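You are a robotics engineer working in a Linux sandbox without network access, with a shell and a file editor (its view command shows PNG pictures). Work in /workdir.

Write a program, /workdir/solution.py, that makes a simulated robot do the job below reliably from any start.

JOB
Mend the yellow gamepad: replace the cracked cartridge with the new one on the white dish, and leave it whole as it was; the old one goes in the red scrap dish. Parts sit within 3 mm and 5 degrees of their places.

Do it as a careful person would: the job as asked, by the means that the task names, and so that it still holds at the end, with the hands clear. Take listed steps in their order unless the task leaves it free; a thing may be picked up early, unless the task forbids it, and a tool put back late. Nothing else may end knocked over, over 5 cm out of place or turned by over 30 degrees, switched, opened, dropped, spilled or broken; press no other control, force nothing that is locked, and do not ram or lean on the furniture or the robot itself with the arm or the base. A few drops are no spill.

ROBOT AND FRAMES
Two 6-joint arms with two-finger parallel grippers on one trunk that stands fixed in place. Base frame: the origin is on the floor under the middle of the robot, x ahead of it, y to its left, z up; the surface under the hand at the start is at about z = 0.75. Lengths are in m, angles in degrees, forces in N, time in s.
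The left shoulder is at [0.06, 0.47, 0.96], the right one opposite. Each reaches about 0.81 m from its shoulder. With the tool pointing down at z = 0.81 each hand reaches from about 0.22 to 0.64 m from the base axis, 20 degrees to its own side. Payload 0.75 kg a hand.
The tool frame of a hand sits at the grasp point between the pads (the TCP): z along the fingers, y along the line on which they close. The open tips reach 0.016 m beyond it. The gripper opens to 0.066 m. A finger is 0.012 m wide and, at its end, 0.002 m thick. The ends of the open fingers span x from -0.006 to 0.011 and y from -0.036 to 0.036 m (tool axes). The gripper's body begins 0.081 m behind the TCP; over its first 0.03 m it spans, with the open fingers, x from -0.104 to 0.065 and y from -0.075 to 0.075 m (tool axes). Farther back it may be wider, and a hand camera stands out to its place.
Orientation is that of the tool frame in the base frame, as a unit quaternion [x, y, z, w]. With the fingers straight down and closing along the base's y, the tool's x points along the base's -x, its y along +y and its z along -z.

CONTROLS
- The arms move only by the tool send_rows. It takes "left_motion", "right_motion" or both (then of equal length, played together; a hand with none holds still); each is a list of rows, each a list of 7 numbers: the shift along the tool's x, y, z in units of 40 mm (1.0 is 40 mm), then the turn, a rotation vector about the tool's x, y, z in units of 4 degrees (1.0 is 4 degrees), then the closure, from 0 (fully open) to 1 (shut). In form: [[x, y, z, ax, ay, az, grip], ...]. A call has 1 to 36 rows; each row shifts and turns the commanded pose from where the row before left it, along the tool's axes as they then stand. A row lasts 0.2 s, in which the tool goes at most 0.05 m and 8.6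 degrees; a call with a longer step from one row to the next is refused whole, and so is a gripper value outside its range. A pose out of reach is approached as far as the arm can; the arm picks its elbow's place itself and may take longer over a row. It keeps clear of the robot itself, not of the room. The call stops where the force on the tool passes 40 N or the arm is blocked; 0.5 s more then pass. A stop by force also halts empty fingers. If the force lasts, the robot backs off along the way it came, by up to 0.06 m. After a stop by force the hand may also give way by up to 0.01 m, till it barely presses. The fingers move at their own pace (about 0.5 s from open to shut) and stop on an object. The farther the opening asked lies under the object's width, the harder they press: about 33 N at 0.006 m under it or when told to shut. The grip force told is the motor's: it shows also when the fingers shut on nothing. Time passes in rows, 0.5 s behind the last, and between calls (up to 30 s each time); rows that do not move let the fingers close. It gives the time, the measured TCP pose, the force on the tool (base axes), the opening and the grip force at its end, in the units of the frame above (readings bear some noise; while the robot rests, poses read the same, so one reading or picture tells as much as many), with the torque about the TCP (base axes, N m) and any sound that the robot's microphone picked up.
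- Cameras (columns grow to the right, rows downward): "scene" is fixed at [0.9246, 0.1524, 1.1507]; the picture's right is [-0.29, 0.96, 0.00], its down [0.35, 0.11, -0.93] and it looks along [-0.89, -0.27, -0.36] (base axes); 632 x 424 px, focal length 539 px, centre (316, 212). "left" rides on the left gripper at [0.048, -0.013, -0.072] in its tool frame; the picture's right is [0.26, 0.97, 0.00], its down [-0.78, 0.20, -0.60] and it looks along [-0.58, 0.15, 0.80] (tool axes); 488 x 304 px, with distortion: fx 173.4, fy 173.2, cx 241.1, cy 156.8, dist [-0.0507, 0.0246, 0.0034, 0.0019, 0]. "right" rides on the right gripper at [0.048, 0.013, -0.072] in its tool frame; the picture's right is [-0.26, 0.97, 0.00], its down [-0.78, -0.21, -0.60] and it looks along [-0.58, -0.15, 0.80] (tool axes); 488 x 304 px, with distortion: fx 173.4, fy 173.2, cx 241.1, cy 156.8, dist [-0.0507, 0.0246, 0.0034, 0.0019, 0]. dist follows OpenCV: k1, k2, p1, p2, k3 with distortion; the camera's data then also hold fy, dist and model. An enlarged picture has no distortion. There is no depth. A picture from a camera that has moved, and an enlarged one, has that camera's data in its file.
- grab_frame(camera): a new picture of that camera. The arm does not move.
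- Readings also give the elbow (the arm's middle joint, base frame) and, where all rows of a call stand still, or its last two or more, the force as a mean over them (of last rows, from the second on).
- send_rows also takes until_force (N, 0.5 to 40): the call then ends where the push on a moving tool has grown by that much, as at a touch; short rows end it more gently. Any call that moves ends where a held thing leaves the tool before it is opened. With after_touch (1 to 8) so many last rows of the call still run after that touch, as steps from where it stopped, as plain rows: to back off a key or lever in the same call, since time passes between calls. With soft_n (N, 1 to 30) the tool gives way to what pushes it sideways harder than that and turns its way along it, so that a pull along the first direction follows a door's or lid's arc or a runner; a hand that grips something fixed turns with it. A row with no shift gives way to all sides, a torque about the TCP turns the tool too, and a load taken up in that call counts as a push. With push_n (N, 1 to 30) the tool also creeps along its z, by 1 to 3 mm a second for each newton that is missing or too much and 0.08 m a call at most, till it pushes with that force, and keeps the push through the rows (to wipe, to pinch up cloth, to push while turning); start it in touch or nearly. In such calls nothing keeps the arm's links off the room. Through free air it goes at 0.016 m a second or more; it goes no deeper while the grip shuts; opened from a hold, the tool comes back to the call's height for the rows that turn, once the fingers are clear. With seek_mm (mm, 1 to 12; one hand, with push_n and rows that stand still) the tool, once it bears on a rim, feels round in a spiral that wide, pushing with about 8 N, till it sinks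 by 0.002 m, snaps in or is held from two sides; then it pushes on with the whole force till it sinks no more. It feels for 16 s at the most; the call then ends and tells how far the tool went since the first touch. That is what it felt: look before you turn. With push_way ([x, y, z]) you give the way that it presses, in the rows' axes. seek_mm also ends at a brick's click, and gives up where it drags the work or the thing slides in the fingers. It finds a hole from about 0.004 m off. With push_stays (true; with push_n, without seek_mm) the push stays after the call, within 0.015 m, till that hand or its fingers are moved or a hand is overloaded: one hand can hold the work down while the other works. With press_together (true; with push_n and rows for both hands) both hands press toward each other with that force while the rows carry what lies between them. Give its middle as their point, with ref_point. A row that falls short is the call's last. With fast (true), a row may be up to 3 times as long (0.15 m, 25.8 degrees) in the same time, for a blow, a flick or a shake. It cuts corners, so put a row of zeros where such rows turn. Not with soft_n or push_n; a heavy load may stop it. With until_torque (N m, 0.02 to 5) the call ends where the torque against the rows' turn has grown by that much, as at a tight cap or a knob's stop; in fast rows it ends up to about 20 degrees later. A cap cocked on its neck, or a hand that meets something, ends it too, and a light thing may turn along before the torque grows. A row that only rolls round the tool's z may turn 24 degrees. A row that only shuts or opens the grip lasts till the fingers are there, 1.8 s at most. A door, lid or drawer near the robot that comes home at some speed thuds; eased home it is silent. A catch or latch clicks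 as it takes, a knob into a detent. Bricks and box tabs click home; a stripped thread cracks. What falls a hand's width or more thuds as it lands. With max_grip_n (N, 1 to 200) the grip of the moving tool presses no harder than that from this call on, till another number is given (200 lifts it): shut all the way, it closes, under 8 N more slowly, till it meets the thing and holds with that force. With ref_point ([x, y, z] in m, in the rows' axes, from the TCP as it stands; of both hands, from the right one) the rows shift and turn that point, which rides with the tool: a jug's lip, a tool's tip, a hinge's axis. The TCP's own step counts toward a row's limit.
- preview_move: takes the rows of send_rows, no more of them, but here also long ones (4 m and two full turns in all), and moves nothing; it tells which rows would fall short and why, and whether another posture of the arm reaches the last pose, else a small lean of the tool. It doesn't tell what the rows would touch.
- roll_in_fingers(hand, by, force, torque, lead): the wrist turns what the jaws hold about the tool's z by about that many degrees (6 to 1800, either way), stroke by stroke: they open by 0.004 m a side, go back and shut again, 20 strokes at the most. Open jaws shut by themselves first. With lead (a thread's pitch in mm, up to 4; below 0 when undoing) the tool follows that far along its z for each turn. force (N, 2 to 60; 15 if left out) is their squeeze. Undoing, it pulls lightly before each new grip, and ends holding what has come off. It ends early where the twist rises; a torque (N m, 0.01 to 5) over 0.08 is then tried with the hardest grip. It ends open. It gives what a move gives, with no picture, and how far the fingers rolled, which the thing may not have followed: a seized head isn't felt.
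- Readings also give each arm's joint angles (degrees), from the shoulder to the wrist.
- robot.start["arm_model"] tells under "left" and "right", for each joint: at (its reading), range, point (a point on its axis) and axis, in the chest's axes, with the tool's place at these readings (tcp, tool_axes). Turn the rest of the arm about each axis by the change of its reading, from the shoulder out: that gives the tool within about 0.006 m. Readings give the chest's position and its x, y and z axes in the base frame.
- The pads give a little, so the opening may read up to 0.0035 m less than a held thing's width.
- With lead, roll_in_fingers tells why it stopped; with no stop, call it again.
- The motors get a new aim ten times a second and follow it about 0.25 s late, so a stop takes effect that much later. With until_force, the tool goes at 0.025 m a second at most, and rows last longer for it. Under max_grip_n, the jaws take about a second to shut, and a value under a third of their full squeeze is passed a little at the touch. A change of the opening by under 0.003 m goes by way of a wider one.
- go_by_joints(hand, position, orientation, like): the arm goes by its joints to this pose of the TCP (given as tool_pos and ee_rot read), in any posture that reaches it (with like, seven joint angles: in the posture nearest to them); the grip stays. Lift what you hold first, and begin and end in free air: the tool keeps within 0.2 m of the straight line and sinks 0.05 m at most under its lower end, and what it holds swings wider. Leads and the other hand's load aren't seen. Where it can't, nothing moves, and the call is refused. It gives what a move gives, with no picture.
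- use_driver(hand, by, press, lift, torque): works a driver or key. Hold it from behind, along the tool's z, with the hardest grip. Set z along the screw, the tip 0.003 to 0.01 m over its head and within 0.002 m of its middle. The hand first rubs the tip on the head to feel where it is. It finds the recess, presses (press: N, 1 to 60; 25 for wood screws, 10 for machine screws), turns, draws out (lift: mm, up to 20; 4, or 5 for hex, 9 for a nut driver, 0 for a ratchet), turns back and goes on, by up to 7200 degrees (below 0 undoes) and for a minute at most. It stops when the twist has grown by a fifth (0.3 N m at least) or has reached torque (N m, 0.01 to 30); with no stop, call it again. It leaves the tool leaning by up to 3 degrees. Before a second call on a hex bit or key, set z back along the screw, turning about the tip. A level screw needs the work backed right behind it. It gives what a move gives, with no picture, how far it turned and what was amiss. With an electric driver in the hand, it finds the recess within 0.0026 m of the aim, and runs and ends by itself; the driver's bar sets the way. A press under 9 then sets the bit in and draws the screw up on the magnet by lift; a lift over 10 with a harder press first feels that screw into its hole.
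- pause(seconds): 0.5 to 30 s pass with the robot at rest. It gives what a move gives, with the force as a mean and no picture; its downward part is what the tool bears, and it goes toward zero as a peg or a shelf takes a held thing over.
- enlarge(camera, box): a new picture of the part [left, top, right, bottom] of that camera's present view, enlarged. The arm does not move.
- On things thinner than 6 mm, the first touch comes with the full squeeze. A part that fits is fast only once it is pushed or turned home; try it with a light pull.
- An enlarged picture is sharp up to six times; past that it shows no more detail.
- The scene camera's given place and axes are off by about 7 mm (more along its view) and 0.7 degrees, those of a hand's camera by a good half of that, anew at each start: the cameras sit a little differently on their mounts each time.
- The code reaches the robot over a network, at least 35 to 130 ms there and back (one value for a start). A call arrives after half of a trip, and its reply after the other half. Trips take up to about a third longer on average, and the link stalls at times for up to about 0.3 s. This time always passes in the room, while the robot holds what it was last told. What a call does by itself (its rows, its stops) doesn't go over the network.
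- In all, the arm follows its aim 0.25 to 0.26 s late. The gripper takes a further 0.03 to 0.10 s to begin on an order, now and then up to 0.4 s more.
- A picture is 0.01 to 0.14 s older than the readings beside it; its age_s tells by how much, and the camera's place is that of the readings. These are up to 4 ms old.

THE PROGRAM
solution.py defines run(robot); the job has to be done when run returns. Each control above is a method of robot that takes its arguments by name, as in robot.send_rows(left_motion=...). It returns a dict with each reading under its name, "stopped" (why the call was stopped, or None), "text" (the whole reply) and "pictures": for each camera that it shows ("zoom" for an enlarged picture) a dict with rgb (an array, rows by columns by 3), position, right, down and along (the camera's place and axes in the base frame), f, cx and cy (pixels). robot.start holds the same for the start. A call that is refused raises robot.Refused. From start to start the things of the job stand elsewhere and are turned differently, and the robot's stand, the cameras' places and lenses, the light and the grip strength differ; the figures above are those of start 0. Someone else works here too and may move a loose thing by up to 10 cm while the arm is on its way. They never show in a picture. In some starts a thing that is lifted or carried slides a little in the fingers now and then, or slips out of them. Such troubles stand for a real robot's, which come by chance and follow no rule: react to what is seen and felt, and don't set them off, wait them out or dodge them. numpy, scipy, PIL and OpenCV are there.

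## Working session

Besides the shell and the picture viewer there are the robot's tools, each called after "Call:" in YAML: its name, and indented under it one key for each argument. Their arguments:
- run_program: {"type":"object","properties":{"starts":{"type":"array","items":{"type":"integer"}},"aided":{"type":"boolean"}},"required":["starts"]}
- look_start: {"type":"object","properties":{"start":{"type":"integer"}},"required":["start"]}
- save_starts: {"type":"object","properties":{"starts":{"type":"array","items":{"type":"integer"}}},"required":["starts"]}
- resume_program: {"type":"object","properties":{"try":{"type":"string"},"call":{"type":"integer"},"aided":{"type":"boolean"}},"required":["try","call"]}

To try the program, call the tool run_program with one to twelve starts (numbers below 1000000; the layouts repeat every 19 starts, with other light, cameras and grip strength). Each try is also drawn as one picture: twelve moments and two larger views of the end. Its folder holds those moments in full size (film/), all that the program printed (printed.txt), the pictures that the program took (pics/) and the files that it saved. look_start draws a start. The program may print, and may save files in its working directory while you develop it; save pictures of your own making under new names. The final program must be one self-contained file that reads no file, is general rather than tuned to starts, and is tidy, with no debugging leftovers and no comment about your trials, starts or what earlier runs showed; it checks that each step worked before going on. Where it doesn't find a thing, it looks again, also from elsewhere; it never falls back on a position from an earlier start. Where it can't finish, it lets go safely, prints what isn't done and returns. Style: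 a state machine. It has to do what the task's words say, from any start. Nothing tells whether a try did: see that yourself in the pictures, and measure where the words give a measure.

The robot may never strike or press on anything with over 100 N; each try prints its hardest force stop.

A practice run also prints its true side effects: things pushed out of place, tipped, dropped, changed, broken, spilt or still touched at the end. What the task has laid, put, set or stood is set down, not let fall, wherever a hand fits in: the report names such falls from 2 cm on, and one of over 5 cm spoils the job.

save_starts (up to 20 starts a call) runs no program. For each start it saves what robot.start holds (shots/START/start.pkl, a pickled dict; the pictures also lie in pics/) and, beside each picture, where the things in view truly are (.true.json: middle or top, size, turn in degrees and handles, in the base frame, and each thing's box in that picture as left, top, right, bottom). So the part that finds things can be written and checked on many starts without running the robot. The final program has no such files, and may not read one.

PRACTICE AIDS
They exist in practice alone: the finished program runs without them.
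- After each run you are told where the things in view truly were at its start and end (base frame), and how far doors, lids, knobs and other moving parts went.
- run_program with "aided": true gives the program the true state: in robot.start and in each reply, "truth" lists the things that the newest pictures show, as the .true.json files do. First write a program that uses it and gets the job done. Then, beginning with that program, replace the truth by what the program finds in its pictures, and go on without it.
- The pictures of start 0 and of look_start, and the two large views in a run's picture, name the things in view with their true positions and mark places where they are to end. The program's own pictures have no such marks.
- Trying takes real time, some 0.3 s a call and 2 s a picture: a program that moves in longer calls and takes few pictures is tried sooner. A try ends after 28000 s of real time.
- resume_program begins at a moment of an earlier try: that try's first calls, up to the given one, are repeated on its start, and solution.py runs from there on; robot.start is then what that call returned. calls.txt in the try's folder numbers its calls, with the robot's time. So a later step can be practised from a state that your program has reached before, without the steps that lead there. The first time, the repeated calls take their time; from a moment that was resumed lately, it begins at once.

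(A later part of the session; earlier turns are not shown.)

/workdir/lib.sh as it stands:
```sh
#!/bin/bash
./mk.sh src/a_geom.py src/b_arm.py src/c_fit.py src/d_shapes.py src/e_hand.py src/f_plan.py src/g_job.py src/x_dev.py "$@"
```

```bash
cd /workdir; cat src/a_geom.py src/b_arm.py
```

```text
"""Mends the yellow gamepad: grips and cover off, cracked cartridge to the scrap dish, new one in, all snapped back.

The arms' readings are too rough for this, so every grasp and every fit is steered by the hand cameras: the parts'
shapes are laid on the edges in enlarged pictures. Poses are 4 x 4 matrices; a hand's pose is that of the point
between its fingertips, and a thing's pose that of the middle of its foot.
"""
from enum import Enum, auto

import cv2
import numpy as np
from scipy import ndimage
from scipy.interpolate import CubicSpline

MM = 0.001
DEG = np.pi / 180
UP = np.array([0.0, 0.0, 1.0])
TABLE_Z = 0.75


class Trouble(Exception):
    """A step did not work out."""


class Moved(Trouble):
    """A thing was found again, but elsewhere."""


# ---------------------------------------------------------------- geometry

def unit(v):
    v = np.asarray(v, float)
    return v / np.maximum(np.linalg.norm(v, axis=-1, keepdims=True), 1e-12)


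def rotation(vector):
    return cv2.Rodrigues(np.asarray(vector, float))[0]


def turn_of(matrix):
    """Rotation vector of a rotation matrix, exact also for tiny angles."""
    m = matrix[:3, :3]
    v = np.array([m[2, 1] - m[1, 2], m[0, 2] - m[2, 0], m[1, 0] - m[0, 1]]) / 2
    sine, cosine = np.linalg.norm(v), (np.trace(m) - 1) / 2
    if sine < 1e-4:
        return v if cosine > 0 else cv2.Rodrigues(np.ascontiguousarray(m))[0].ravel()
    return v * np.arctan2(sine, cosine) / sine


def pose(position=(0, 0, 0), matrix=None):
    t = np.eye(4)
    t[:3, 3] = position
    if matrix is not None:
        t[:3, :3] = matrix
    return t


ON_TABLE = pose(UP * TABLE_Z)


def flat_pose(x, y, z, yaw):
    return pose((x, y, z), rotation([0, 0, yaw]))


def inverse(t):
    return pose(-t[:3, :3].T @ t[:3, 3], t[:3, :3].T)


def apply(t, points):
    return np.asarray(points, float) @ t[:3, :3].T + t[:3, 3]


def shifted(t, shift):
    return pose(t[:3, 3] + shift, t[:3, :3])


def gap_between(a, b):
    """Shift and turn (base axes) that take pose a to pose b."""
    return np.r_[b[:3, 3] - a[:3, 3], turn_of(b[:3, :3] @ a[:3, :3].T)]


def stepped(t, step):
    return pose(t[:3, 3] + step[:3], rotation(step[3:]) @ t[:3, :3])


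def raised(t, height):
    return shifted(t, UP * height)


def yaw_of(t):
    return np.arctan2(t[..., 1, 0], t[..., 0, 0])


def size_of(vectors):
    return np.linalg.norm(vectors, axis=-1)


def wrapped(angle, period=2 * np.pi):
    return (angle + period / 2) % period - period / 2


def flat_match(points, marks):
    """The level shift and turn that lay points best on marks."""
    points, marks = (np.asarray(p)[:, 0] + 1j * np.asarray(p)[:, 1] for p in (points, marks))
    yaw = np.angle(np.vdot(points - points.mean(), marks - marks.mean()))
    shift = marks.mean() - points.mean() * np.exp(1j * yaw)
    return flat_pose(shift.real, shift.imag, 0, yaw)


def from_quaternion(q):
    q = unit(q) * (1 if q[3] >= 0 else -1)
    return rotation(unit(q[:3]) * 2 * np.arctan2(np.linalg.norm(q[:3]), q[3]))


def to_quaternion(t):
    v = turn_of(t)
    angle = np.linalg.norm(v)
    return [*(unit(v) * np.sin(angle / 2)), np.cos(angle / 2)]


def tool_axes(heading, lean):
    """Tool pointing down, its x toward the heading, the wrist leaning away from the heading."""
    return rotation([0, 0, heading]) @ rotation([0, -lean, 0]) @ np.diag([1.0, -1.0, -1.0])


# ---------------------------------------------------------------- arms

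TIP = np.array([2.5, 0.0, 16.0]) * MM      # the point between the fingertips, in the tool frame
FULL_GAP = 0.066


class Chain:
    """Kinematics of one arm, in the base frame."""

    JOINTS = [0, 1, 3, 4, 5, 6]

    def __init__(self, model, chest):
        self.zero = np.radians(model["at"])[self.JOINTS]
        self.limits = np.radians(model["range"])[self.JOINTS]
        self.points = np.array(model["point"])[self.JOINTS] + chest
        self.axes = unit(np.array(model["axis"])[self.JOINTS])
        u, _, vt = np.linalg.svd(np.array(model["tool_axes"]).T)
        self.tip = pose(np.array(model["tcp"]) + chest, u @ vt) @ pose(TIP)
        self.shoulder = self.points[1]
        self.wrist = apply(inverse(self.tip), self.points[4])

    def forward(self, q):
        """The hand's pose and the Jacobian."""
        t, points, axes = np.eye(4), [], []
        for point, axis, angle in zip(self.points, self.axes, q - self.zero):
            points.append(apply(t, point))
            axes.append(t[:3, :3] @ axis)
            r = rotation(axis * angle)
            t = t @ pose(point - r @ point, r)
        t = t @ self.tip
        return t, np.c_[np.cross(axes, t[:3, 3] - np.array(points)), axes].T

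    def solve(self, goal, q):
        """Joint angles for a pose, found from a posture near it, or None."""
        q = np.array(q)
        for _ in range(30):
            t, jacobian = self.forward(q)
            error = gap_between(t, goal)
            if np.abs(error).max() < 1e-5:
                return q
            step = np.linalg.solve(jacobian.T @ jacobian + 1e-6 * np.eye(6), jacobian.T @ error)
            q += step * min(1.0, 0.4 / np.abs(step).max())
        return None

    def posture(self, goal, margin=0.0):
        """Joint angles for a pose with the elbow up and the wrist unflipped, or None."""
        wrist, known = self.stretch(goal), self.stretch(self.tip)
        if size_of(wrist) > 0.595:
            return None
        q = self.zero.copy()
        swing = wrapped(np.arctan2(wrist[1], wrist[0]) - np.arctan2(known[1], known[0]))
        q[0] += swing * self.axes[0, 2]
        q[5] += wrapped(yaw_of(goal) - yaw_of(self.tip) - swing) * np.sign(self.axes[5, 2])
        q = self.solve(goal, q)
        if q is None:
            return None
        q[5] = wrapped(q[5])
        return q if q[4] > 0.2 and self.allows(q, margin) else None

    def allows(self, q, margin=0.0):
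        return bool(np.all((q >= self.limits[:, 0] + margin) & (q <= self.limits[:, 1] - margin)))

    def stretch(self, poses):
        """The way from the shoulder to the wrist."""
        return poses[..., :3, :3] @ self.wrist + poses[..., :3, 3] - self.shoulder


class Arm:
    """Moves one arm, leading each joint by its sag and its friction; twist and offset correct its readings."""

    SCATTER = np.radians([0.08, 0.1, 0.12, 0.2, 0.2, 0.2])
    STIFFNESS = np.array([240, 240, 180, 85, 85, 40])
    ROW_TURNS = np.array([0.07, 0.07, 0.07, 0.12, 0.1, 0.13])

    def __init__(self, robot, side, heard):
        self.robot, self.side, self.heard = robot, side, heard
        self.chain = Chain(robot.start["arm_model"][side], np.array(robot.start["chest position"]))
        self.sag = np.radians([0, -1.0, -0.2, 0, -0.15, 0])
        self.friction = np.radians([0.2, 0.7, 0.48, 0.22, 0.3, 0.27])
        self.doubt = np.array([np.diag([0.6 * f, 0.3 * f]) ** 2 for f in self.friction])
        self.closure = 0.0
        self.forget()
        self.note(robot.start)
        self.command, self.aligned = self.slack(), False

    @property
    def pose(self):
        return self.corrected(self.reading)

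    def corrected(self, t):
        return pose(t[:3, 3] + self.offset, self.twist @ t[:3, :3])

    def as_read(self, t):
        return pose(t[:3, 3] - self.offset, self.twist.T @ t[:3, :3])

    def forget(self):
        self.twist, self.offset = np.eye(3), np.zeros(3)

    def anchor(self, seen, known):
        """Corrects the readings so that a thing seen at one pose comes out at the other."""
        true = known @ inverse(seen) @ self.pose
        self.twist, self.offset = true[:3, :3] @ self.reading[:3, :3].T, true[:3, 3] - self.reading[:3, 3]

    def slack(self):
        """The command under which the arm stays where it is and presses on nothing."""
        return self.chain.forward(self.q + self.sag)[0]

    def note(self, reply):
        """Takes the readings and the sounds of a reply."""
        side = self.side
        read = pose(reply[side + "_tool_pos"], from_quaternion(np.array(reply[side + "_ee_rot"]))) @ pose(TIP)
        told = np.radians(reply[side + "_joint angles"])[Chain.JOINTS]
        t, jacobian = self.chain.forward(told)
        scatter = np.repeat([0.04 * MM, 8e-4], 3)
        rows = np.r_[jacobian / scatter[:, None], np.eye(6) / 5e-4]
        self.q = told + np.linalg.lstsq(rows, np.r_[gap_between(t, read) / scatter, np.zeros(6)], rcond=None)[0]
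        self.reading = self.chain.forward(self.q)[0]
        self.gap = reply[side + "_finger_gap"]
        self.force = np.array(reply[side + "_contact_force"])
        self.heard += [line[7:] for line in reply["text"].split("\n") if line.startswith("heard: ")]

    def send(self, commands):
        """Plays commanded poses, one a row."""
        rows = []
        for goal in commands:
            way = gap_between(self.command, goal)
            count = int(max(size_of(way[:3]) / 0.045, size_of(way[3:]) / 0.145)) + 1
            for part in [stepped(self.command, way * (k + 1) / count) for k in range(count)]:
                step = pose(TIP) @ inverse(self.command) @ part @ pose(-TIP)
                rows.append([*(step[:3, 3] / 0.04), *(turn_of(step) / (4 * DEG)), self.closure])
                self.command = part
        for first in range(0, len(rows), 36):
            reply = self.robot.send_rows(**{self.side + "_motion": np.array(rows[first:first + 36]).tolist()})
            self.note(reply)
            if reply["stopped"]:
                self.command, self.aligned = self.slack(), False
                raise Trouble("the %s arm stopped: %s" % (self.side, reply["stopped"]))

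    def align(self):
        """Makes the commanded pose known exactly, as it is not at first and after a stop; for free air."""
        goal = self.slack()
        tool = goal @ pose(-TIP)
        self.note(self.robot.go_by_joints(hand=self.side, position=tool[:3, 3].tolist(),
                                          orientation=[float(v) for v in to_quaternion(tool)]))
        self.command, self.aligned = goal, True

    def relax(self):
        self.send([self.slack()])

    def press(self, force):
        """Bears straight down with about this force, each joint led by as much as it gives."""
        torques = -force * self.chain.forward(self.q)[1][2]
        lead = torques / self.STIFFNESS + self.friction * np.tanh(torques / 0.5)
        self.send([self.chain.forward(self.q + self.sag + lead * part)[0] for part in np.linspace(0.2, 1, 6)])

    def open_to(self, gap):
        self.closure = float(np.clip(1 - gap / FULL_GAP, 0, 1))
        self.send([self.command])

    def follow(self, poses, speed, free=True):
        """Passes through poses, each joint led by its friction; at the end the lead is taken off."""
        path, times = [self.q], [0.0]
        for last, goal in zip([self.pose, *poses], poses):
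            q = self.chain.solve(self.as_read(goal), path[-1])
            if q is None or not self.chain.allows(q):
                raise Trouble("a pose is out of the %s arm's reach" % self.side)
            rows = max(size_of(goal[:3, 3] - last[:3, 3]) / (0.2 * speed), *(np.abs(q - path[-1]) / self.ROW_TURNS))
            path.append(q)
            times.append(times[-1] + rows + 1e-6)
        ticks = np.linspace(0, times[-1], int(times[-1]) + 2)
        path = np.array([np.interp(ticks, times, joint) for joint in np.transpose(path)]).T
        sense = np.clip(np.diff(path, axis=0) / (0.02 * DEG), -1, 1)
        aims = [path[0] + sense[0] * self.friction, *(path[1:] + sense * self.friction)]
        self.send([self.chain.forward(q + self.sag)[0] for q in [*aims, aims[-1], path[-1]]])
        if free:
            self.learn(path, sense[-1])

    def move(self, goal, speed=0.06, free=True):
        """Goes straight to a pose nearby."""
        way = gap_between(self.pose, goal)
        count = int(size_of(way[:3]) / 0.008) + 1
        self.follow([stepped(self.pose, way * (k + 1) / count) for k in range(count)], speed, free)

    def settle(self, goal, tolerance):
        """Goes to a pose again and again, till it is there."""
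        for attempt in range(9):
            if np.abs(gap_between(self.pose, goal)[:3]).max() < tolerance + attempt * 0.15 * MM:
                return
            self.move(goal, 0.05)
        raise Trouble("the %s arm does not get to its place" % self.side)

    def touch_down(self, goal):
        """Sinks step by step till it bears on something, which is to be at about this pose."""
        self.move(raised(goal, 9 * MM), 0.04)
        idle = self.force[2]
        for height in np.arange(3, -19, -3) * MM:
            self.move(raised(goal, height), 0.02, free=False)
            lag, push = self.pose[2, 3] - goal[2, 3] - height, self.force[2] - idle
            if lag > 4 * MM or (lag > 1.5 * MM and push > 3):
                break
        else:
            raise Trouble("the %s hand finds nothing to bear on" % self.side)
        if self.pose[2, 3] - goal[2, 3] > 10 * MM:
            raise Trouble("something is in the %s hand's way" % self.side)

    def route(self, goal):
        """Poses on the way to a far goal: the tip goes straight, and the hand turns as when all joints turn evenly."""
        q = self.chain.posture(self.as_read(goal))
        if q is None:
            raise Trouble("a pose is out of the %s arm's reach" % self.side)
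        count = int(max(size_of(goal[:3, 3] - self.pose[:3, 3]) / 0.008, np.abs(q - self.q).max() / 0.06)) + 2
        poses = np.array([self.corrected(self.chain.forward(p)[0]) for p in np.linspace(self.q, q, count)])
        poses[:, :3, 3] = np.linspace(self.pose[:3, 3], goal[:3, 3], count)
        return poses

    def learn(self, path, sense):
        """Improves sag and friction by where a move through free air came to rest."""
        drift = 0.4 * size_of((path[-1] - path[0])[:3]) * self.friction
        self.doubt[:, 0, 0] += drift ** 2 + (0.01 * DEG) ** 2
        for j, short in enumerate(path[-1] - self.q):
            if abs(sense[j]) == 1:
                row = np.array([1, sense[j]])
                gain = self.doubt[j] @ row / (row @ self.doubt[j] @ row + self.SCATTER[j] ** 2)
                self.doubt[j] -= np.outer(gain, row @ self.doubt[j])
                self.sag[j] += gain[0] * short
                self.friction[j] = max(self.friction[j] + gain[1] * short, 0.0)
```

```bash
cd /workdir; cat src/c_fit.py src/d_shapes.py
```

```text
# ---------------------------------------------------------------- fitting shapes to pictures

# What a material looks like: log brightness, red against green, yellow against blue.
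LOOKS = {
    "table": (5.7, 0.13, 0.11), "yellow": (5.6, 0.14, 0.39), "grey": (4.9, 0.00, -0.01),
    "black": (4.3, 0.04, 0.06), "teal": (5.0, -0.35, -0.13), "brown": (5.0, 0.14, 0.26),
    "metal": (5.6, 0.04, 0.07), "red": (5.0, 0.60, 0.33), "white": (6.0, 0.03, 0.06),
    "shade": (4.9, 0.14, 0.39), "steel": (5.3, 0.04, 0.05),
}
LOOK_SCATTER = np.array([0.30, 0.035, 0.035])


def looks_of(rgb):
    red, green, blue = np.moveaxis(np.asarray(rgb, np.float32), -1, 0)
    total = red + green + blue + 8
    return np.stack([np.log(total), (red - green) / total, (red + green - 2 * blue) / (2 * total)], -1)


class View:
    """A picture without distortion, and where its camera is told to be."""

    def __init__(self, picture):
        self.rgb = np.asarray(picture["rgb"], np.float32)
        self.f, self.centre = picture["f"], np.array([picture["cx"], picture["cy"]])
        u, _, vt = np.linalg.svd(np.c_[picture["right"], picture["down"], picture["along"]])
        self.told = pose(picture["position"], u @ vt)
        self.size = np.array(self.rgb.shape[1::-1])
        if "dist" in picture:
            lens = np.array([[self.f, 0, self.centre[0]], [0, picture["fy"], self.centre[1]], [0, 0, 1]])
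            plain = np.array([[self.f, 0, self.centre[0]], [0, self.f, self.centre[1]], [0, 0, 1]])
            self.rgb = cv2.undistort(self.rgb, lens, np.array(picture["dist"], float), None, plain)
        self.looks = looks_of(cv2.GaussianBlur(self.rgb, (0, 0), 0.8))

    def pixels(self, points):
        """Where points in the camera's frame show."""
        return self.centre + self.f * points[..., :2] / np.maximum(points[..., 2:], 0.005)

    def rays(self, pixels):
        flat = (np.asarray(pixels, float) - self.centre) / self.f
        return np.concatenate([flat, np.ones_like(flat[..., :1])], -1)

    def holds(self, pixels, margin=0):
        return ((pixels >= margin) & (pixels <= self.size - 1 - margin)).all(-1)


def sampled(image, pixels):
    pixels = np.asarray(pixels, np.float32)
    return cv2.remap(image, pixels[..., 0], pixels[..., 1], cv2.INTER_LINEAR, borderMode=cv2.BORDER_REPLICATE)


class Solid:
    """A convex piece of one material; trust says how much its outline counts in a fit."""

    def __init__(self, material, points, trust=1.0):
        self.material, self.points, self.trust = material, np.asarray(points) * MM, trust

    def outline(self, t):
        """Its outline's corners, in its own frame, for a pose t in the camera's frame."""
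        seen = apply(t, self.points)
        flat = seen[:, :2] / np.maximum(seen[:, 2:], 0.005)
        return self.points[cv2.convexHull(np.float32(flat * 1000), returnPoints=False).ravel()]


class Pillow(Solid):
    """A slab whose edges are rounded, given by the middle line of the upper rounding."""

    def __init__(self, material, line, low, high, radius, trust):
        super().__init__(material, np.c_[line, np.full(len(line), high)], trust)
        self.drop, self.radius = (high - low) * MM, radius * MM
        self.along = unit(np.roll(self.points, -1, 0) - np.roll(self.points, 1, 0))

    def outline(self, t):
        eye = inverse(t)[:3, 3]
        outward = np.cross(self.along, UP)
        centres = self.points - np.outer(((eye - self.points) * outward).sum(1) > 0, UP * self.drop)
        normals = unit(np.cross(self.along, eye - centres))
        return centres + self.radius * unit(np.cross(self.along, eye - centres - self.radius * normals))


class Edges:
    """Points on the visible outlines of one body, with the change of look expected across each."""

    def __init__(self, view, solids, t, behind=(), ahead=(), spacing=5.0):
        order = [(s, u) for group, u in (*behind, (solids, t), *ahead) for s in group]
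        first = sum(len(group) for group, _ in behind)
        labels = np.zeros(view.size[::-1], np.uint8)
        rims = []
        for k, (solid, u) in enumerate(order):
            rims.append(solid.outline(u))
            corners = np.int32(np.clip(view.pixels(apply(u, rims[-1])), -3e4, 3e4) * 16)
            cv2.fillPoly(labels, [corners], k + 1, shift=4)
            if k >= first + len(solids):
                cv2.polylines(labels, [corners], True, k + 1, 5, shift=4)
        looks = np.array([LOOKS["table"]] + [LOOKS[solid.material] for solid, _ in order])
        parts = []
        for k in range(first, first + len(solids)):
            solid, rim = order[k][0], np.r_[rims[k], rims[k][:1]]
            corners = view.pixels(apply(t, rim))
            run = np.r_[0, np.cumsum(np.linalg.norm(np.diff(corners, axis=0), axis=1))]
            if not solid.trust or not 12 < run[-1] < 2e4:
                continue
            at = np.linspace(0, run[-1], int(max(10, run[-1] / spacing)), endpoint=False)
            scaled = np.c_[rim, np.ones(len(rim))] / np.maximum(apply(t, rim)[:, 2:], 0.005)
            spots = (np.stack([np.interp((at + d) % run[-1], run, c) for c in scaled.T], 1) for d in (0, -1.5, 1.5))
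            points, before, after = (spot[:, :3] / spot[:, 3:] for spot in spots)
            pixels = view.pixels(apply(t, points))
            along = view.pixels(apply(t, after)) - view.pixels(apply(t, before))
            normals = unit(along)[:, ::-1] * (1, -1) * np.sign(cv2.contourArea(np.float32(corners), True))
            probes = np.rint(pixels[:, None] + np.array([-1.8, 1.8, 3.5])[:, None] * normals[:, None]).astype(int)
            probes = np.clip(probes, 0, view.size - 1)
            inner, outer, farther = labels[probes[..., 1], probes[..., 0]].T
            change = looks[k + 1] - looks[outer]
            keep = view.holds(pixels, 4) & (inner == k + 1) & (outer <= k) & (farther == outer)
            keep &= np.abs(change).any(1) & (np.linalg.norm(along, axis=1) > 2.6)
            parts.append([a[keep] for a in (points, pixels, normals, change, np.full(len(at), solid.trust),
                                            np.full(len(at), k - first), np.arange(len(at)))])
        if not parts:
            parts = [[np.zeros((0, n)) for n in (3, 2, 2, 3)] + [np.zeros(0, int)] * 3]
        self.points, self.pixels, self.normals, change, self.trust, self.solid, self.rank = map(np.concatenate, zip(*parts))
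        self.filter = change / LOOK_SCATTER ** 2 / np.sum((change / LOOK_SCATTER) ** 2, 1, keepdims=True)
        self.view = view

    def response(self, reach):
        """How much of the expected change shows at each step along the normals."""
        steps = np.arange(-reach - 2, reach + 2.1, 0.5)
        spots = self.pixels[:, None] + steps[:, None] * self.normals[:, None]
        looks = sampled(self.view.looks, spots)
        change = looks[:, :-8] - looks[:, 8:]
        share = np.einsum("nsk,nk->ns", change, self.filter)
        return steps[4:-4], np.minimum(share, 1.0 + 0.1 * share)

    def search(self, reach):
        """Offsets of the edges found along the normals, and which were found."""
        steps, share = self.response(reach)
        best = np.argmax(share * (1 - 0.3 * (steps / (reach + 1)) ** 2), 1)
        strength, offset = share[np.arange(len(best)), best], steps[best]
        near = np.arange(-3.5, 3.6, 0.5)
        along = self.normals[:, ::-1] * (1, -1)
        for _ in range(2):
            spots = self.pixels[:, None] + (offset[:, None] + near)[..., None] * self.normals[:, None]
            colours = sum(sampled(self.view.rgb, spots + d * along[:, None]) for d in (-1.2, 0, 1.2))
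            across = colours[:, :3].mean(1) - colours[:, -3:].mean(1)
            slope = np.maximum(np.einsum("nsk,nk->ns", colours[:, :-2] - colours[:, 2:], across), 0) ** 2 + 1e-9
            offset = offset + (slope * near[1:-1]).sum(1) / slope.sum(1)
        return offset, (strength > 0.3) & (np.abs(offset) < reach + 1)

    def best_shift(self, reach):
        """The shift in the picture that lays the outlines best on edges."""
        stride = max(2, reach // 14)
        grid = np.arange(-reach, reach + 1, stride)
        shifts = np.stack(np.meshgrid(grid, grid), -1).reshape(-1, 2)
        some = slice(None, None, max(1, len(self.pixels) // 160))
        looks = cv2.GaussianBlur(self.view.looks, (0, 0), stride * 0.6)
        spots = self.pixels[some, None] + shifts
        side = (1.5 + stride) * self.normals[some, None]
        share = np.einsum("nsk,nk->ns", sampled(looks, spots - side) - sampled(looks, spots + side), self.filter[some])
        score = np.sqrt(self.trust[some]) @ np.clip(share, -0.3, 0.8)
        return shifts[np.argmax(score * (1 - 0.15 * (shifts ** 2).sum(1) / reach ** 2))]


class Fit:
    """The pose of a body that lays its outlines on the edges in one or more views.

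    Each shot is (view, the camera's pose, solids, bodies behind, bodies ahead); all poses are in one frame.
    The guess counts by its spread: three shifts and three turns about the pivot. Reach is how far off it may be;
    share tells how much of the outlines was found.
    """

    def __init__(self, shots, guess, spread, reach, pivot, start=None):
        self.shots, self.pivot = shots, np.asarray(pivot, float)
        self.prior = np.diag(1 / np.asarray(spread, float) ** 2)
        self.guess = guess @ pose(self.pivot)
        self.pose = guess if start is None else start
        view, camera = shots[0][:2]
        depth = apply(inverse(camera) @ self.pose, self.pivot)[2]
        self.scale = depth / view.f
        span = int(reach / self.scale)
        if span > 6:
            edges = self.edges(shots[0])
            if len(edges.points):
                shift = np.r_[edges.best_shift(span) * self.scale, 0]
                self.pose = shifted(self.pose, camera[:3, :3] @ shift)
        for pixels in ([min(12, span)] if span > 6 else []) + [6, 4, 3, 2]:
            self.refine(pixels)

    def edges(self, shot):
        view, camera, solids, behind, ahead = shot
        back = inverse(camera)
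        return Edges(view, solids, back @ self.pose, *([(s, back @ t) for s, t in bodies] for bodies in (behind, ahead)))

    def refine(self, reach):
        sets = []
        for shot in self.shots:
            edges = self.edges(shot)
            if len(edges.points):
                offset, found = edges.search(reach)
                sets.append((edges, shot[1], edges.pixels + offset[:, None] * edges.normals, found))
        self.sets, self.share, self.count, self.variance = sets, 0.0, 0, np.linalg.inv(self.prior)
        if not sets:
            return
        trust = np.concatenate([edges.trust for edges, *_ in sets])
        found = np.concatenate([s[3] for s in sets])
        for width in (reach * 0.6, reach * 0.4, max(0.6, reach * 0.25)):
            middle = self.pose @ pose(self.pivot)
            rows, errors = [], []
            for edges, camera, marks, _ in sets:
                points = apply(self.pose, edges.points)
                seen = apply(inverse(camera), points)
                errors.append(((marks - edges.view.pixels(seen)) * edges.normals).sum(1))
                slope = np.c_[edges.normals, -(edges.normals * seen[:, :2]).sum(1) / seen[:, 2]]
                slope = (slope * edges.view.f / seen[:, 2:]) @ camera[:3, :3].T
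                rows.append(np.c_[slope, np.cross(points - middle[:3, 3], slope)])
            rows, errors = np.concatenate(rows), np.concatenate(errors)
            weights = found * trust / (1 + (errors / width) ** 2) / 1.5 ** 2
            self.variance = np.linalg.inv((rows.T * weights) @ rows + self.prior)
            step = self.variance @ (rows.T @ (weights * errors) + self.prior @ gap_between(middle, self.guess))
            self.pose = stepped(middle, step) @ pose(-self.pivot)
        self.errors = errors - rows @ step
        self.good = found & (np.abs(self.errors) < 1.5)
        self.solid = np.concatenate([edges.solid for edges, *_ in sets])
        self.count = int(self.good.sum())
        self.share = float(trust @ self.good / trust.sum())


def fitted(shots, guess, spread, reach, pivot):
    """The best of a wide search and of narrower ones from where it ended."""
    fit = Fit(shots, guess, spread, reach, pivot)
    for again in (reach / 2, 2 * MM):
        if again > 3 * MM and fit.share > 0.8:
            continue
        other = Fit(shots, guess, spread, again, pivot, fit.pose)
        fit = other if other.share >= fit.share - 0.03 else fit
    return fit


# ---------------------------------------------------------------- shapes (mm)

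STICK = 22.0           # either stick's distance from the gamepad's middle
SOCKET_FLOOR, PAD_TOP, GRIP_FOOT, SHAFT_TOP = 19.5, 26.5, 37.5, 47.5
DISH_FLOOR = 4.0
PAD_HALF = [[0, -23.9], [14, -23.8], [26.7, -24.8], [33.4, -28.5], [37.8, -38.1], [44.1, -48.9], [56, -53.4],
            [69.4, -49.5], [76.3, -36.1], [74.9, -20], [72, 0], [69.1, 18], [64.7, 30.8], [55.6, 37], [42, 39.4],
            [20, 39.9], [0, 39.8]]


def ring(x, y, z, radius, count=28):
    angles = np.linspace(0, 2 * np.pi, count, endpoint=False)
    return np.c_[x + radius * np.cos(angles), y + radius * np.sin(angles), np.full(count, z)]


def oblong(x, y, z, half_x, half_y, radius):
    angles = np.linspace(0, np.pi / 2, 6)
    corner = np.c_[half_x - radius + radius * np.cos(angles), half_y - radius + radius * np.sin(angles)]
    flat = np.r_[corner, corner[::-1] * (-1, 1), -corner, corner[::-1] * (1, -1)]
    return np.c_[flat + (x, y), np.full(len(flat), z)]


def prism(material, shape, low, high, trust=1.0):
    return Solid(material, np.r_[shape + (0, 0, low), shape + (0, 0, high)], trust)


def moved(solids, x, z):
    return [Solid(s.material, s.points / MM + (x, 0, z), s.trust) for s in solids]


def finger_solids(gap):
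    tip = np.array([[-4.96, -0.06, 0], [4.96, -0.06, 0], [4.96, 1.69, 0], [-4.96, 1.69, 0]])
    root = np.array([[-14.5, 2.59, -26], [11, 2.59, -26], [9.96, 13.45, -26], [-12.5, 13.45, -26]])
    wedge = np.r_[tip, tip + (root - tip) * 76 / 26]
    knee = np.array([[18, 4, -53], [18, 22, -53], [32, 5, -62], [32, 26, -62], [32, 7, -78], [32, 30, -78],
                     [-25, 8, -78], [-25, 30, -78]])
    return [Solid("black", (points + (0, gap / MM / 2, 0)) * (1, side, 1), trust)
            for side in (1, -1) for points, trust in ((wedge, 1), (knee, 0))]


def hand_points(gap):
    """Points (m) on the fingers, their rail and the housings at both sides: what may run into things."""
    fingers = [(x, side * (gap / MM / 2 + y), z) for side in (1, -1)
               for half, y, z in ((5, 2, 0), (13, 13, -26), (21, 24, -53), (30, 30, -78)) for x in (-half, half)]
    rail = [(x, y, -97) for x in (-38, 38) for y in (-75, -50, 0, 50, 75)]
    housings = [(x, y, z) for x, z in ((-106, -97), (-106, -130), (-75, -97), (63, -90)) for y in (-30, 0, 30)]
    return np.array(fingers + rail + housings) * MM


def pad_outline(count=160):
    half = np.array(PAD_HALF)
    full = np.r_[half, half[-2::-1] * (-1, 1)]
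    run = np.r_[0, np.cumsum(size_of(np.diff(full, axis=0)))]
    curve, at = CubicSpline(run, full, bc_type="periodic"), np.linspace(0, run[-1], count, endpoint=False)
    return curve(at), unit(curve(at, 1))[:, ::-1] * (1, -1)


def shell_solids():
    """The gamepad's shell and buttons: origin on the table between the sticks, x toward the four buttons."""
    outline, outward = pad_outline()
    solids = [Pillow("yellow", outline - 7.84 * outward, 12.3, PAD_TOP - 7.84, 7.84, 0.3)]
    solids += [prism("black", oblong(-51.18, 22.03, 0, *half, 0.5), PAD_TOP, 29.4)
               for half in ((8.88, 2.9), (2.9, 8.88))]
    solids += [prism("grey", ring(51.18 + x, 21.55 + y, 0, 3.63), PAD_TOP, 28.8)
               for x, y in ((7.51, 0), (-7.51, 0), (0, 7.51), (0, -7.51))]
    return solids + [prism("black", oblong(x, 27.76, 0, 3.22, 1.64, 1.3), PAD_TOP, 27.1) for x in (16.05, -16.05)]


def socket_solids():
    """An empty socket with its contacts; origin in the middle of its floor."""
    return [prism("shade", oblong(0, 0, 0, 11.3, 11.3, 0.1), 7.0, 7.0)] + [
        prism("yellow", ring(x, y, 0, 1.36), 0, 0) for x in (-5, 0, 5) for y in (-5, 0, 5)]


def cartridge_solids(material, sunk=0.0):
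    square = oblong(0, 0, 0, 11.03, 11.03, 1.5)
    return [prism(material, square, sunk, 14.3, 0.2), prism(material, square, 13.3, 14.3),
            prism("steel", ring(0, 0, 0, 7.47), 14.95, 15.25), prism("black", ring(0, 0, 0, 5.47), 15.25, 15.25),
            prism("steel", ring(0, 0, 0, 2.18), 16.2, 27.5, 0), prism("metal", ring(0, 0, 0, 2.18), 26.5, 27.5, 0.5)]


def cover_solids(hole_trust):
    side = oblong(0, 0, 0, 38.05, 14.93, 5.85)
    top = np.r_[side + (0, 0, 9.3), side + (0, 0, 10.3), oblong(0, 0, 10.85, 37.5, 14.39, 5.3)]
    return [prism("grey", side, 0, 9.8, 0.2), Solid("grey", top)] + [
        prism("black", ring(x, 0, 0, 6.39), 10.85, 10.85, hole_trust) for x in (-STICK, STICK)]


def grip_solids():
    cap = np.r_[ring(0, 0, 13.0, 9.72), ring(0, 0, 16.4, 9.72), ring(0, 0, 16.8, 9.36)]
    return [prism("black", ring(0, 0, 0, 10.5), 0, 1.1), prism("black", ring(0, 0, 0, 7.5), 1, 13, 0),
            Solid("black", cap)]


def dish_solids():
    wall = oblong(0, 0, 0, 37.5, 32.5, 9)
    return [Solid("red", np.r_[oblong(0, 0, 0, 34.5, 29.5, 6), wall + (0, 0, 4), wall + (0, 0, 15.5)])]


# ---------------------------------------------------------------- things

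class Place(Enum):
    PAD = auto()
    TABLE = auto()
    DISH = auto()
    HAND = auto()


class Thing:
    """Something that stands on the table. Period is the turn after which it looks the same; 0 if it is round."""

    def __init__(self, name, solids, colour, outline, height, middle, period, span):
        self.name, self.solids, self.colour, self.period = name, solids, colour, period
        self.outline = np.c_[outline[:, :2], np.zeros(len(outline))] * MM
        self.height, self.middle, self.span = height * MM, UP * middle * MM, span * MM
        self.pose, self.place = None, Place.TABLE


class Part(Thing):
    """A thing that the fingers take by its width, their tips so far over its foot.

    Its seat is its pose in the gamepad's frame; off centre, it stays at about the rim's height over the seat.
    """

    def __init__(self, name, shape, width, gap, hold, rim, snaps):
        super().__init__(name, *shape)
        self.width, self.gap, self.hold, self.rim = np.array([width, gap, hold, rim]) * MM
        self.snaps, self.seat = snaps, None

    def seated(self, x, z):
        self.seat, self.place = pose((x * MM, 0, z * MM)), Place.PAD
        return self

    def clearance(self):
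        """The height over its seat from which on it is clear of the sticks' shafts."""
        return SHAFT_TOP * MM - self.seat[2, 3]

    def grasp(self, turn, lean):
        """The hand's pose in the part's frame."""
        return pose(UP * (self.hold + 5 * MM * abs(np.sin(lean))), tool_axes(turn, lean))


def new_pad():
    return Thing("gamepad", shell_solids(), "yellow", pad_outline(40)[0], 30, 30, 2 * np.pi, 180)


def new_dish():
    return Thing("scrap dish", dish_solids(), "red", oblong(0, 0, 0, 37.5, 32.5, 9), 16, 10, np.pi, 150)


def new_grip():
    shape = grip_solids(), "black", ring(0, 0, 0, 10.5, 12), 17, 10, 0, 65
    return Part("thumb grip", shape, 21, 17.8, 9.3, 10, True)


def new_cover():
    shape = cover_solids(1), "grey", oblong(0, 0, 0, 38, 15, 6), 11, 10, np.pi, 120
    return Part("cover", shape, 30, 28.9, 2.8, 7.5, True)


def new_cartridge(name, colour):
    shape = cartridge_solids(colour), colour, oblong(0, 0, 0, 11, 11, 1.5), 28, 12, np.pi / 2, 70
    return Part(name, shape, 22, 20.7, 9.3, 7.5, False)
```

```bash
cd /workdir; cat src/e_hand.py src/f_plan.py src/x_dev.py; cat st.sh lg.sh ed.py
```

```text
# ---------------------------------------------------------------- hands

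class Hand(Arm):
    """An arm with its camera, and the part that it holds with that part's pose in the hand."""

    def __init__(self, robot, side, heard):
        super().__init__(robot, side, heard)
        self.lens = View(robot.start["pictures"][side])
        self.mount = self.told_mount = inverse(self.reading) @ self.lens.told
        self.calibration = 0.0
        self.part = self.hold = self.first_hold = None
        self.stale = False

    @property
    def camera(self):
        return self.pose @ self.mount

    def bodies(self):
        """What the hand's camera always has before it."""
        held = [(self.part.solids, self.pose @ self.hold)] if self.part else []
        return held + [(finger_solids(self.gap), self.pose)]

    def points(self):
        held = apply(self.hold, self.part.outline) if self.part else np.zeros((0, 3))
        return np.r_[hand_points(self.gap), held]

    def picture(self):
        return View(self.robot.grab_frame(camera=self.side)["pictures"][self.side])

    def close_up(self, point, width):
        """An enlarged picture that shows so much round a point."""
        seen, size = apply(inverse(self.camera), point), self.lens.size
        half = size / 2 * np.clip(width / max(seen[2], 0.01) * self.lens.f / size[0], 1 / 6, 1)
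        middle = np.clip(self.lens.pixels(seen), half, size - half)
        box = [int(round(v)) for v in (*(middle - half), *(middle + half))]
        return View(self.robot.enlarge(camera=self.side, box=box)["pictures"]["zoom"])

    def calibrate(self):
        """Finds from the fingers' outlines how the camera truly sits on the hand."""
        shots = []
        for gap in (0.036, 0.060):
            self.open_to(gap)
            view = self.close_up(apply(self.pose, -6 * MM * UP), 0.11)
            shots.append((view, self.told_mount, finger_solids(self.gap), [], []))
        self.open_to(FULL_GAP)
        fit = fitted(shots, np.eye(4), [4 * MM] * 3 + [0.005] * 3, 12 * MM, np.zeros(3))
        if fit.share > self.calibration:
            self.mount, self.calibration = inverse(fit.pose) @ self.told_mount, fit.share

    def levelled(self, seen, known):
        """A seen pose, swung about the fingertips and lifted till it has the tilt and the height of a known one."""
        axis = np.cross(seen[:3, :3] @ known[2, :3], UP)
        swing = pose(self.pose[:3, 3], rotation(unit(axis) * np.arcsin(size_of(axis))))
        level = swing @ shifted(seen, -self.pose[:3, 3])
        return raised(level, known[2, 3] - level[2, 3])


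# ---------------------------------------------------------------- the table from above

def pinkness(looks):
    return looks[..., 1] - looks[..., 2] / 1.5


def coloured(looks, colour):
    """Where looks, counted from the table's, are of a colour."""
    light, red, yellow = np.moveaxis(looks, -1, 0)
    pink = pinkness(looks)
    return {"bare": (pink > -0.018) & (pink < 0.04),
            "yellow": (yellow > 0.12) & (red < 0.1),
            "red": red > 0.16,
            "teal": (pink < -0.06) & (yellow < 0) & (light < 0.05),
            "brown": (pink < -0.03) & (light < -0.3),
            "grey": (pink < -0.015) & (light < -0.45),
            "black": light < -0.75}[colour]


class Chart:
    """A grid over the work area: where bare table was seen, and what follows from that."""

    CELL, CORNER, SHAPE = 2.5 * MM, np.array([0.05, -0.65]), (300, 480)
    TRUNK_FRONT, TRUNK_TOP = 0.185, 0.075      # of the robot's cross-beam; its top over the table
    CLUTTER, BULK = 0.03, 0.085                # heights taken for small and for large unknown things

    def __init__(self):
        self.places = self.CORNER + self.CELL * np.moveaxis(np.indices(self.SHAPE), 0, -1)
        self.votes = np.zeros(self.SHAPE)
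        self.bare = np.zeros(self.SHAPE, bool)
        self.ground = np.zeros(self.SHAPE, np.float32)

    def at(self, grid, points):
        cells = np.rint((points[..., :2] - self.CORNER) / self.CELL).astype(int)
        cells = np.clip(cells, 0, np.array(self.SHAPE) - 1)
        return grid[cells[..., 0], cells[..., 1]]

    def disc(self, radius):
        return cv2.getStructuringElement(cv2.MORPH_ELLIPSE, (2 * int(round(radius / self.CELL)) + 1,) * 2)

    def footprint(self, thing):
        corners = (apply(thing.pose, thing.outline)[:, :2] - self.CORNER) / self.CELL
        return cv2.fillPoly(np.zeros(self.SHAPE, np.uint8), [np.int32(np.rint(corners[:, ::-1]))], 1)

    def from_above(self, view, camera, ahead, z):
        """The looks of a picture on a level plane, counted from the table's look, and where the plane is in sight."""
        hidden = np.zeros(view.size[::-1], np.uint8)
        for solids, t in ahead:
            for solid in solids:
                corners = view.pixels(apply(inverse(camera) @ t, solid.outline(inverse(camera) @ t)))
                cv2.fillPoly(hidden, [np.int32(np.clip(corners, -3e4, 3e4))], 1)
        pixels = view.pixels(apply(inverse(camera), np.dstack([self.places, np.full(self.SHAPE, z)])))
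        seen = view.holds(pixels, 2) & (sampled(cv2.dilate(hidden, np.ones((7, 7))), pixels) == 0)
        looks = cv2.GaussianBlur(sampled(view.looks, pixels), (0, 0), 0.8)
        middle = looks[seen & (np.abs(self.places - (0.42, -0.12)) < (0.17, 0.3)).all(-1)]
        if len(middle) < 200:
            return looks, np.zeros_like(seen)
        bright = middle[middle[:, 0] > np.percentile(middle[:, 0], 75) - 0.6]
        table = np.median(bright[np.abs(pinkness(bright) - np.percentile(pinkness(bright), 70)) < 0.012], 0)
        return looks - table, seen

    def add(self, view, camera, ahead):
        looks, seen = self.from_above(view, camera, ahead, TABLE_Z)
        looks = cv2.GaussianBlur(looks, (0, 0), 1.0)
        self.votes += (seen & (looks[..., 0] > -0.9)) * np.where(coloured(looks, "bare"), 1, -1)

    def complete(self, things):
        """Takes whatever is on the table and is neither bare nor one of the known things for an obstacle."""
        bare = cv2.morphologyEx(np.uint8(self.votes > 0), cv2.MORPH_CLOSE, self.disc(5 * MM))
        pieces, _ = ndimage.label(cv2.morphologyEx(bare, cv2.MORPH_OPEN, self.disc(5 * MM)))
        if not pieces.any():
            raise Trouble("the table is not in sight")
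        self.bare = pieces == np.argmax(np.bincount(pieces[pieces > 0]))
        table = cv2.fillConvexPoly(np.zeros_like(bare), cv2.convexHull(cv2.findNonZero(np.uint8(self.bare))), 1)
        unknown = cv2.erode(np.maximum.accumulate(table), self.disc(10 * MM)) & ~self.bare
        for thing in things:
            unknown &= cv2.dilate(self.footprint(thing), self.disc(15 * MM)) == 0
        self.ground = np.float32(np.maximum(self.CLUTTER * cv2.morphologyEx(unknown, cv2.MORPH_OPEN, self.disc(7 * MM)),
                                            self.BULK * cv2.morphologyEx(unknown, cv2.MORPH_OPEN, self.disc(45 * MM))))
        self.ground[self.places[..., 0] < self.TRUNK_FRONT] = self.TRUNK_TOP

    def tops(self, things):
        """How high things reach at each place or just beside it."""
        tops = TABLE_Z + self.ground
        for thing in things:
            tops = np.maximum(tops, self.footprint(thing) * np.float32(thing.pose[2, 3] + thing.height))
        return cv2.dilate(tops, self.disc(12 * MM))

    def room(self, things):
        """How far the table is bare round each place."""
        free = self.bare.copy()
        for thing in things:
            free &= self.footprint(thing) == 0
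        return ndimage.distance_transform_edt(free) * self.CELL

    def likely_poses(self, view, camera, ahead, thing, allowed):
        """The poses at which a picture shows a patch of the thing's colour and outline, the best first."""
        looks, seen = self.from_above(view, camera, ahead, TABLE_Z + thing.middle[2])
        alike = np.float32(np.where(seen, coloured(looks, thing.colour), 0.3))
        half = int((size_of(thing.outline).max() + 20 * MM) / self.CELL)
        yaws = np.arange(0, max(thing.period, DEG), 7.5 * DEG)
        scores = []
        for yaw in yaws:
            corners = apply(flat_pose(0, 0, 0, yaw), thing.outline)[:, 1::-1] / self.CELL + half
            inside = cv2.fillPoly(np.zeros((2 * half + 1,) * 2, np.uint8), [np.int32(np.rint(corners))], 1)
            around = cv2.dilate(inside, self.disc(18 * MM)) - cv2.dilate(inside, self.disc(5 * MM))
            scores.append(cv2.filter2D(alike, -1, inside / inside.sum() - around / around.sum()))
        score, best = np.max(scores, 0) * allowed, np.argmax(scores, 0)
        poses = []
        while len(poses) < 3 and score.max() > 0.3:
            cell = np.unravel_index(score.argmax(), self.SHAPE)
            poses.append(flat_pose(*self.places[cell], TABLE_Z, yaws[best[cell]]))
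            score[size_of(self.places - self.places[cell]) < half * self.CELL] = 0
        return poses


# ---------------------------------------------------------------- choosing hands and grasps

LEANS = np.radians([20, 28, 35, 10, 0, -15])


def strain(hand, poses, points, chart, tops, spare=0.0):
    """How awkward poses are for a hand: far off, near the end of its roll, or with its points close to things."""
    wrist = hand.chain.stretch(poses)
    stretch = size_of(wrist)
    roll = np.abs(wrapped(yaw_of(poses) - np.arctan2(wrist[..., 1], wrist[..., 0])))
    points = np.einsum("...ij,pj->...pi", poses[..., :3, :3], points) + poses[..., None, :3, 3]
    overlap = np.maximum(chart.at(tops, points) + 6 * MM - points[..., 2], 0)
    cost = (np.maximum(stretch - 0.53, 0) / 0.02) ** 2 + (np.maximum(25 * DEG - roll, 0) / (8 * DEG)) ** 2
    cost += np.minimum(overlap / (4 * MM), 6).sum(-1)
    return np.where((stretch < 0.592 - spare) & (roll > 5 * DEG + 10 * spare), cost, np.inf)


def reaches(hand, goal):
    return all(hand.chain.posture(hand.as_read(raised(goal, height)), 4 * DEG) is not None for height in (0, 0.06))


def cheapest(options):
    """Of options (cost, choice, [(hand, pose), ...]), the cheapest choice whose poses are all in reach, or None."""
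    for cost, choice, stops in sorted(options, key=lambda option: option[0])[:300]:
        if cost < np.inf and all(reaches(hand, goal) for hand, goal in stops):
            return choice
    return None


def turns_of(part):
    """The turns at which a part can be grasped."""
    return np.arange(0, 2 * np.pi - DEG, part.period or 15 * DEG)


def parking_poses(part, yaw, near, chart, room):
    """Poses on bare table for a part, and what speaks against each."""
    cells = np.argwhere(room[::8, ::8] > 25 * MM) * 8
    turns = np.radians([0, 30, -30, 60, -60, 90, -90, 135, -135, 180])
    poses = np.array([flat_pose(0, 0, TABLE_Z, yaw + turn) for turn in turns])[None].repeat(len(cells), 0)
    poses[..., :2, 3] = chart.places[cells[:, 0], cells[:, 1]][:, None]
    outline = np.einsum("...ij,pj->...pi", poses[..., :3, :3], part.outline) + poses[..., None, :3, 3]
    margin = chart.at(room, outline).min(-1)
    costs = size_of(poses[..., :2, 3] - near[:2]) / 0.06 + np.abs(turns) / (60 * DEG)
    costs += (np.maximum(40 * MM - margin, 0) / (8 * MM)) ** 2
    keep = (margin > 17 * MM) & (size_of(poses[..., :2, 3] - near[:2]) < 0.35)
    return poses[keep], costs[keep]


# ================================================================ dev only
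import pickle, time, traceback
np.set_printoptions(precision=1,suppress=True,linewidth=200)
U=np.array([1e3,1e3,1e3,57.3,57.3,57.3]); LOG=[]; FITS=[]; WIDES=[]; CLOCK=[0]; TRUTH={}
def log(*a): LOG.append('%6.1f '%CLOCK[0]+' '.join(str(x) for x in a))
def pack(v): return {k:x for k,x in v.__dict__.items() if k!='looks'}|dict(rgb=cv2.imencode('.jpg',v.rgb.astype(np.uint8),[cv2.IMWRITE_JPEG_QUALITY,98,cv2.IMWRITE_JPEG_SAMPLING_FACTOR,cv2.IMWRITE_JPEG_SAMPLING_FACTOR_444])[1])
def number(v):
    if hasattr(v,'nr'): return v.nr
    v.nr=len(SEEN); SEEN.append(0); return pack(v)
_note=Arm.note
def note(self,reply):
    n=len(self.heard); _note(self,reply); CLOCK[0]=reply['time_s']
    if len(self.heard)>n: log('      HEARD',self.heard[n:])
    if reply.get('stopped'): log('      STOPPED',reply['stopped'],'gap',self.gap)
    for t in reply.get('truth') or []:
        if 'centre' in t: TRUTH[t['name']]=t
Arm.note=note
_press=Arm.press
def press(self,f):
    p=self.pose; _press(self,f); log('    press moved',gap_between(p,self.pose)*U,'F',self.force)
Arm.press=press
_follow=Arm.follow
def follow(self,poses,speed,free=True):
    p0=self.pose; _follow(self,poses,speed,free)
    log('    %s %s d'%(self.side[0],'go' if free else 'GO'),(poses[-1][:3,3]-p0[:3,3])*1000,'err',(self.pose[:3,3]-poses[-1][:3,3])*1000,'F',self.force,'gap %.1f'%(self.gap*1000))
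Arm.follow=follow
_fitted=fitted
def fitted(shots,guess,spread,reach,pivot):
    f=_fitted(shots,guess,spread,reach,pivot); who=traceback.extract_stack(limit=4)
    tag='/'.join(w.name for w in who[:-1])
    FITS.append(dict(tag=tag,t=CLOCK[0],shots=[(number(s[0]),s[1],*[plain(x) for x in s[2:]]) for s in shots],guess=guess,spread=spread,reach=reach,pivot=pivot,pose=f.pose,share=f.share))
    log('    fit#%d %s %s share %.2f n %d'%(len(FITS)-1,tag,shots[0][2][0].material,f.share,f.count),gap_between(guess@pose(pivot),f.pose@pose(pivot))*U)
    return f
SEEN=[]
def plain(x):
    if isinstance(x,Solid): return dict(x.__dict__,kind=type(x).__name__)
    if isinstance(x,(list,tuple)): return [plain(y) for y in x]
    return x
_lp=Chart.likely_poses
def lp(self,view,camera,ahead,thing,allowed,*a):
    P=_lp(self,view,camera,ahead,thing,allowed,*a); log('    likely',thing.name,[np.r_[p[:2,3]*1000,yaw_of(p)/DEG].round() for p in P])
    if not hasattr(view,'wide'): view.wide=len(WIDES); WIDES.append(dict(view=pack(view),camera=camera,ahead=plain(ahead),t=CLOCK[0]))
    WIDES[view.wide]['camera']=camera
    return P
Chart.likely_poses=lp
def wrap(name):
    f=getattr(Mender,name)
    def g(self):
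        t0=time.process_time()
        if name!='choose': log(name.upper(),getattr(self.part,'name',''),getattr(self.hand,'side',''))
        try: r=f(self)
        except Exception as e: log('  !!',type(e).__name__,e); raise
        if name=='choose' and r in (State.TAKE,State.LAY,State.SEAT):
            g_=self.grasp; log('CHOOSE',self.part.name,self.bound_for.name,self.hand.side,'turn %d lean %d'%(yaw_of(g_)/DEG,np.arcsin(g_[2,0])/DEG),'to',self.target[:3,3]*1000,'%d'%(yaw_of(self.target)/DEG),'helper' if self.helper is not None else '','cpu %.1f'%(time.process_time()-t0))
        if name=='survey':
            log('  found',[(t.name,np.r_[t.pose[:2,3]*1000,yaw_of(t.pose)/DEG].round()) for t in self.loose_things()],[round(h.calibration,2) for h in self.hands]); CHARTS.append(dict(votes=self.chart.votes,bare=self.chart.bare,tops=self.tops()))
            if STOP_AFTER_SURVEY: return State.DONE
        return r
    setattr(Mender,name,g)
MOST_TROUBLES=4; MOST_STEPS=70; CHARTS=[]; STOP_AFTER_SURVEY=False
for _n in 'survey choose take lay seat diagnose inspect recover'.split(): wrap(_n)
def run(robot):
    try: Mender(robot).run()
    finally:
        open('log.txt','w').write('\n'.join(LOG)+'\n')
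        pickle.dump(dict(fits=FITS,wides=[{k:v for k,v in w.items() if k!='keep'} for w in WIDES],charts=CHARTS),open('log.pkl','wb'))
        print('t',CLOCK[0],'cpu %.0f'%time.process_time(),'fits',len(FITS))
#!/bin/bash
for r in "$@"; do echo "== $r"; grep -E '^ *[0-9.]+ (CHOOSE|SURVEY|RECOVER|INSPECT|DIAGNOSE|  !!)' runs/$r/log.txt | sed -e 's/  */ /g' -e 's/thumb //' -e 's/cpu.*//' -e 's/CHOOSE //' -e 's/\[ /[/' | awk '{k=$2 $3 $4; if (k!=p || $2=="!!") print; p=k}' | head -${N:-30}; done
#!/bin/bash
# lg.sh RUN_start from to [all]
awk -v a=$2 -v b=$3 '$1>=a && $1<=b' runs/$1/log.txt | sed -e 's/  */ /g' -e 's/\[ /[/g' -e 's/\/fit_thing//' -e 's/share //' -e 's/array//g' | cut -c1-170 | if [ -z "$4" ]; then grep -v ' go d'; else cat; fi
def sub(f,a,b,n=1):
    f='src/'+{'a':'a_geom','b':'b_arm','c':'c_fit','d':'d_shapes','e':'e_hand','f':'f_plan','g':'g_job','x':'x_dev'}.get(f,f)+'.py'
    s=open(f).read(); assert s.count(a)==n,(f,a,s.count(a)); open(f,'w').write(s.replace(a,b))
```

```bash
cd /workdir; ./lib.sh; cp solution.py old/solution_037_dev.py; mkdir -p old/src_037; cp src/*.py old/src_037/; df -h /workdir | tail -1; du -sh runs
```

```text
1612 solution.py
/dev/vda        252G  3.6G   78G   5% /
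2.2G	runs
```

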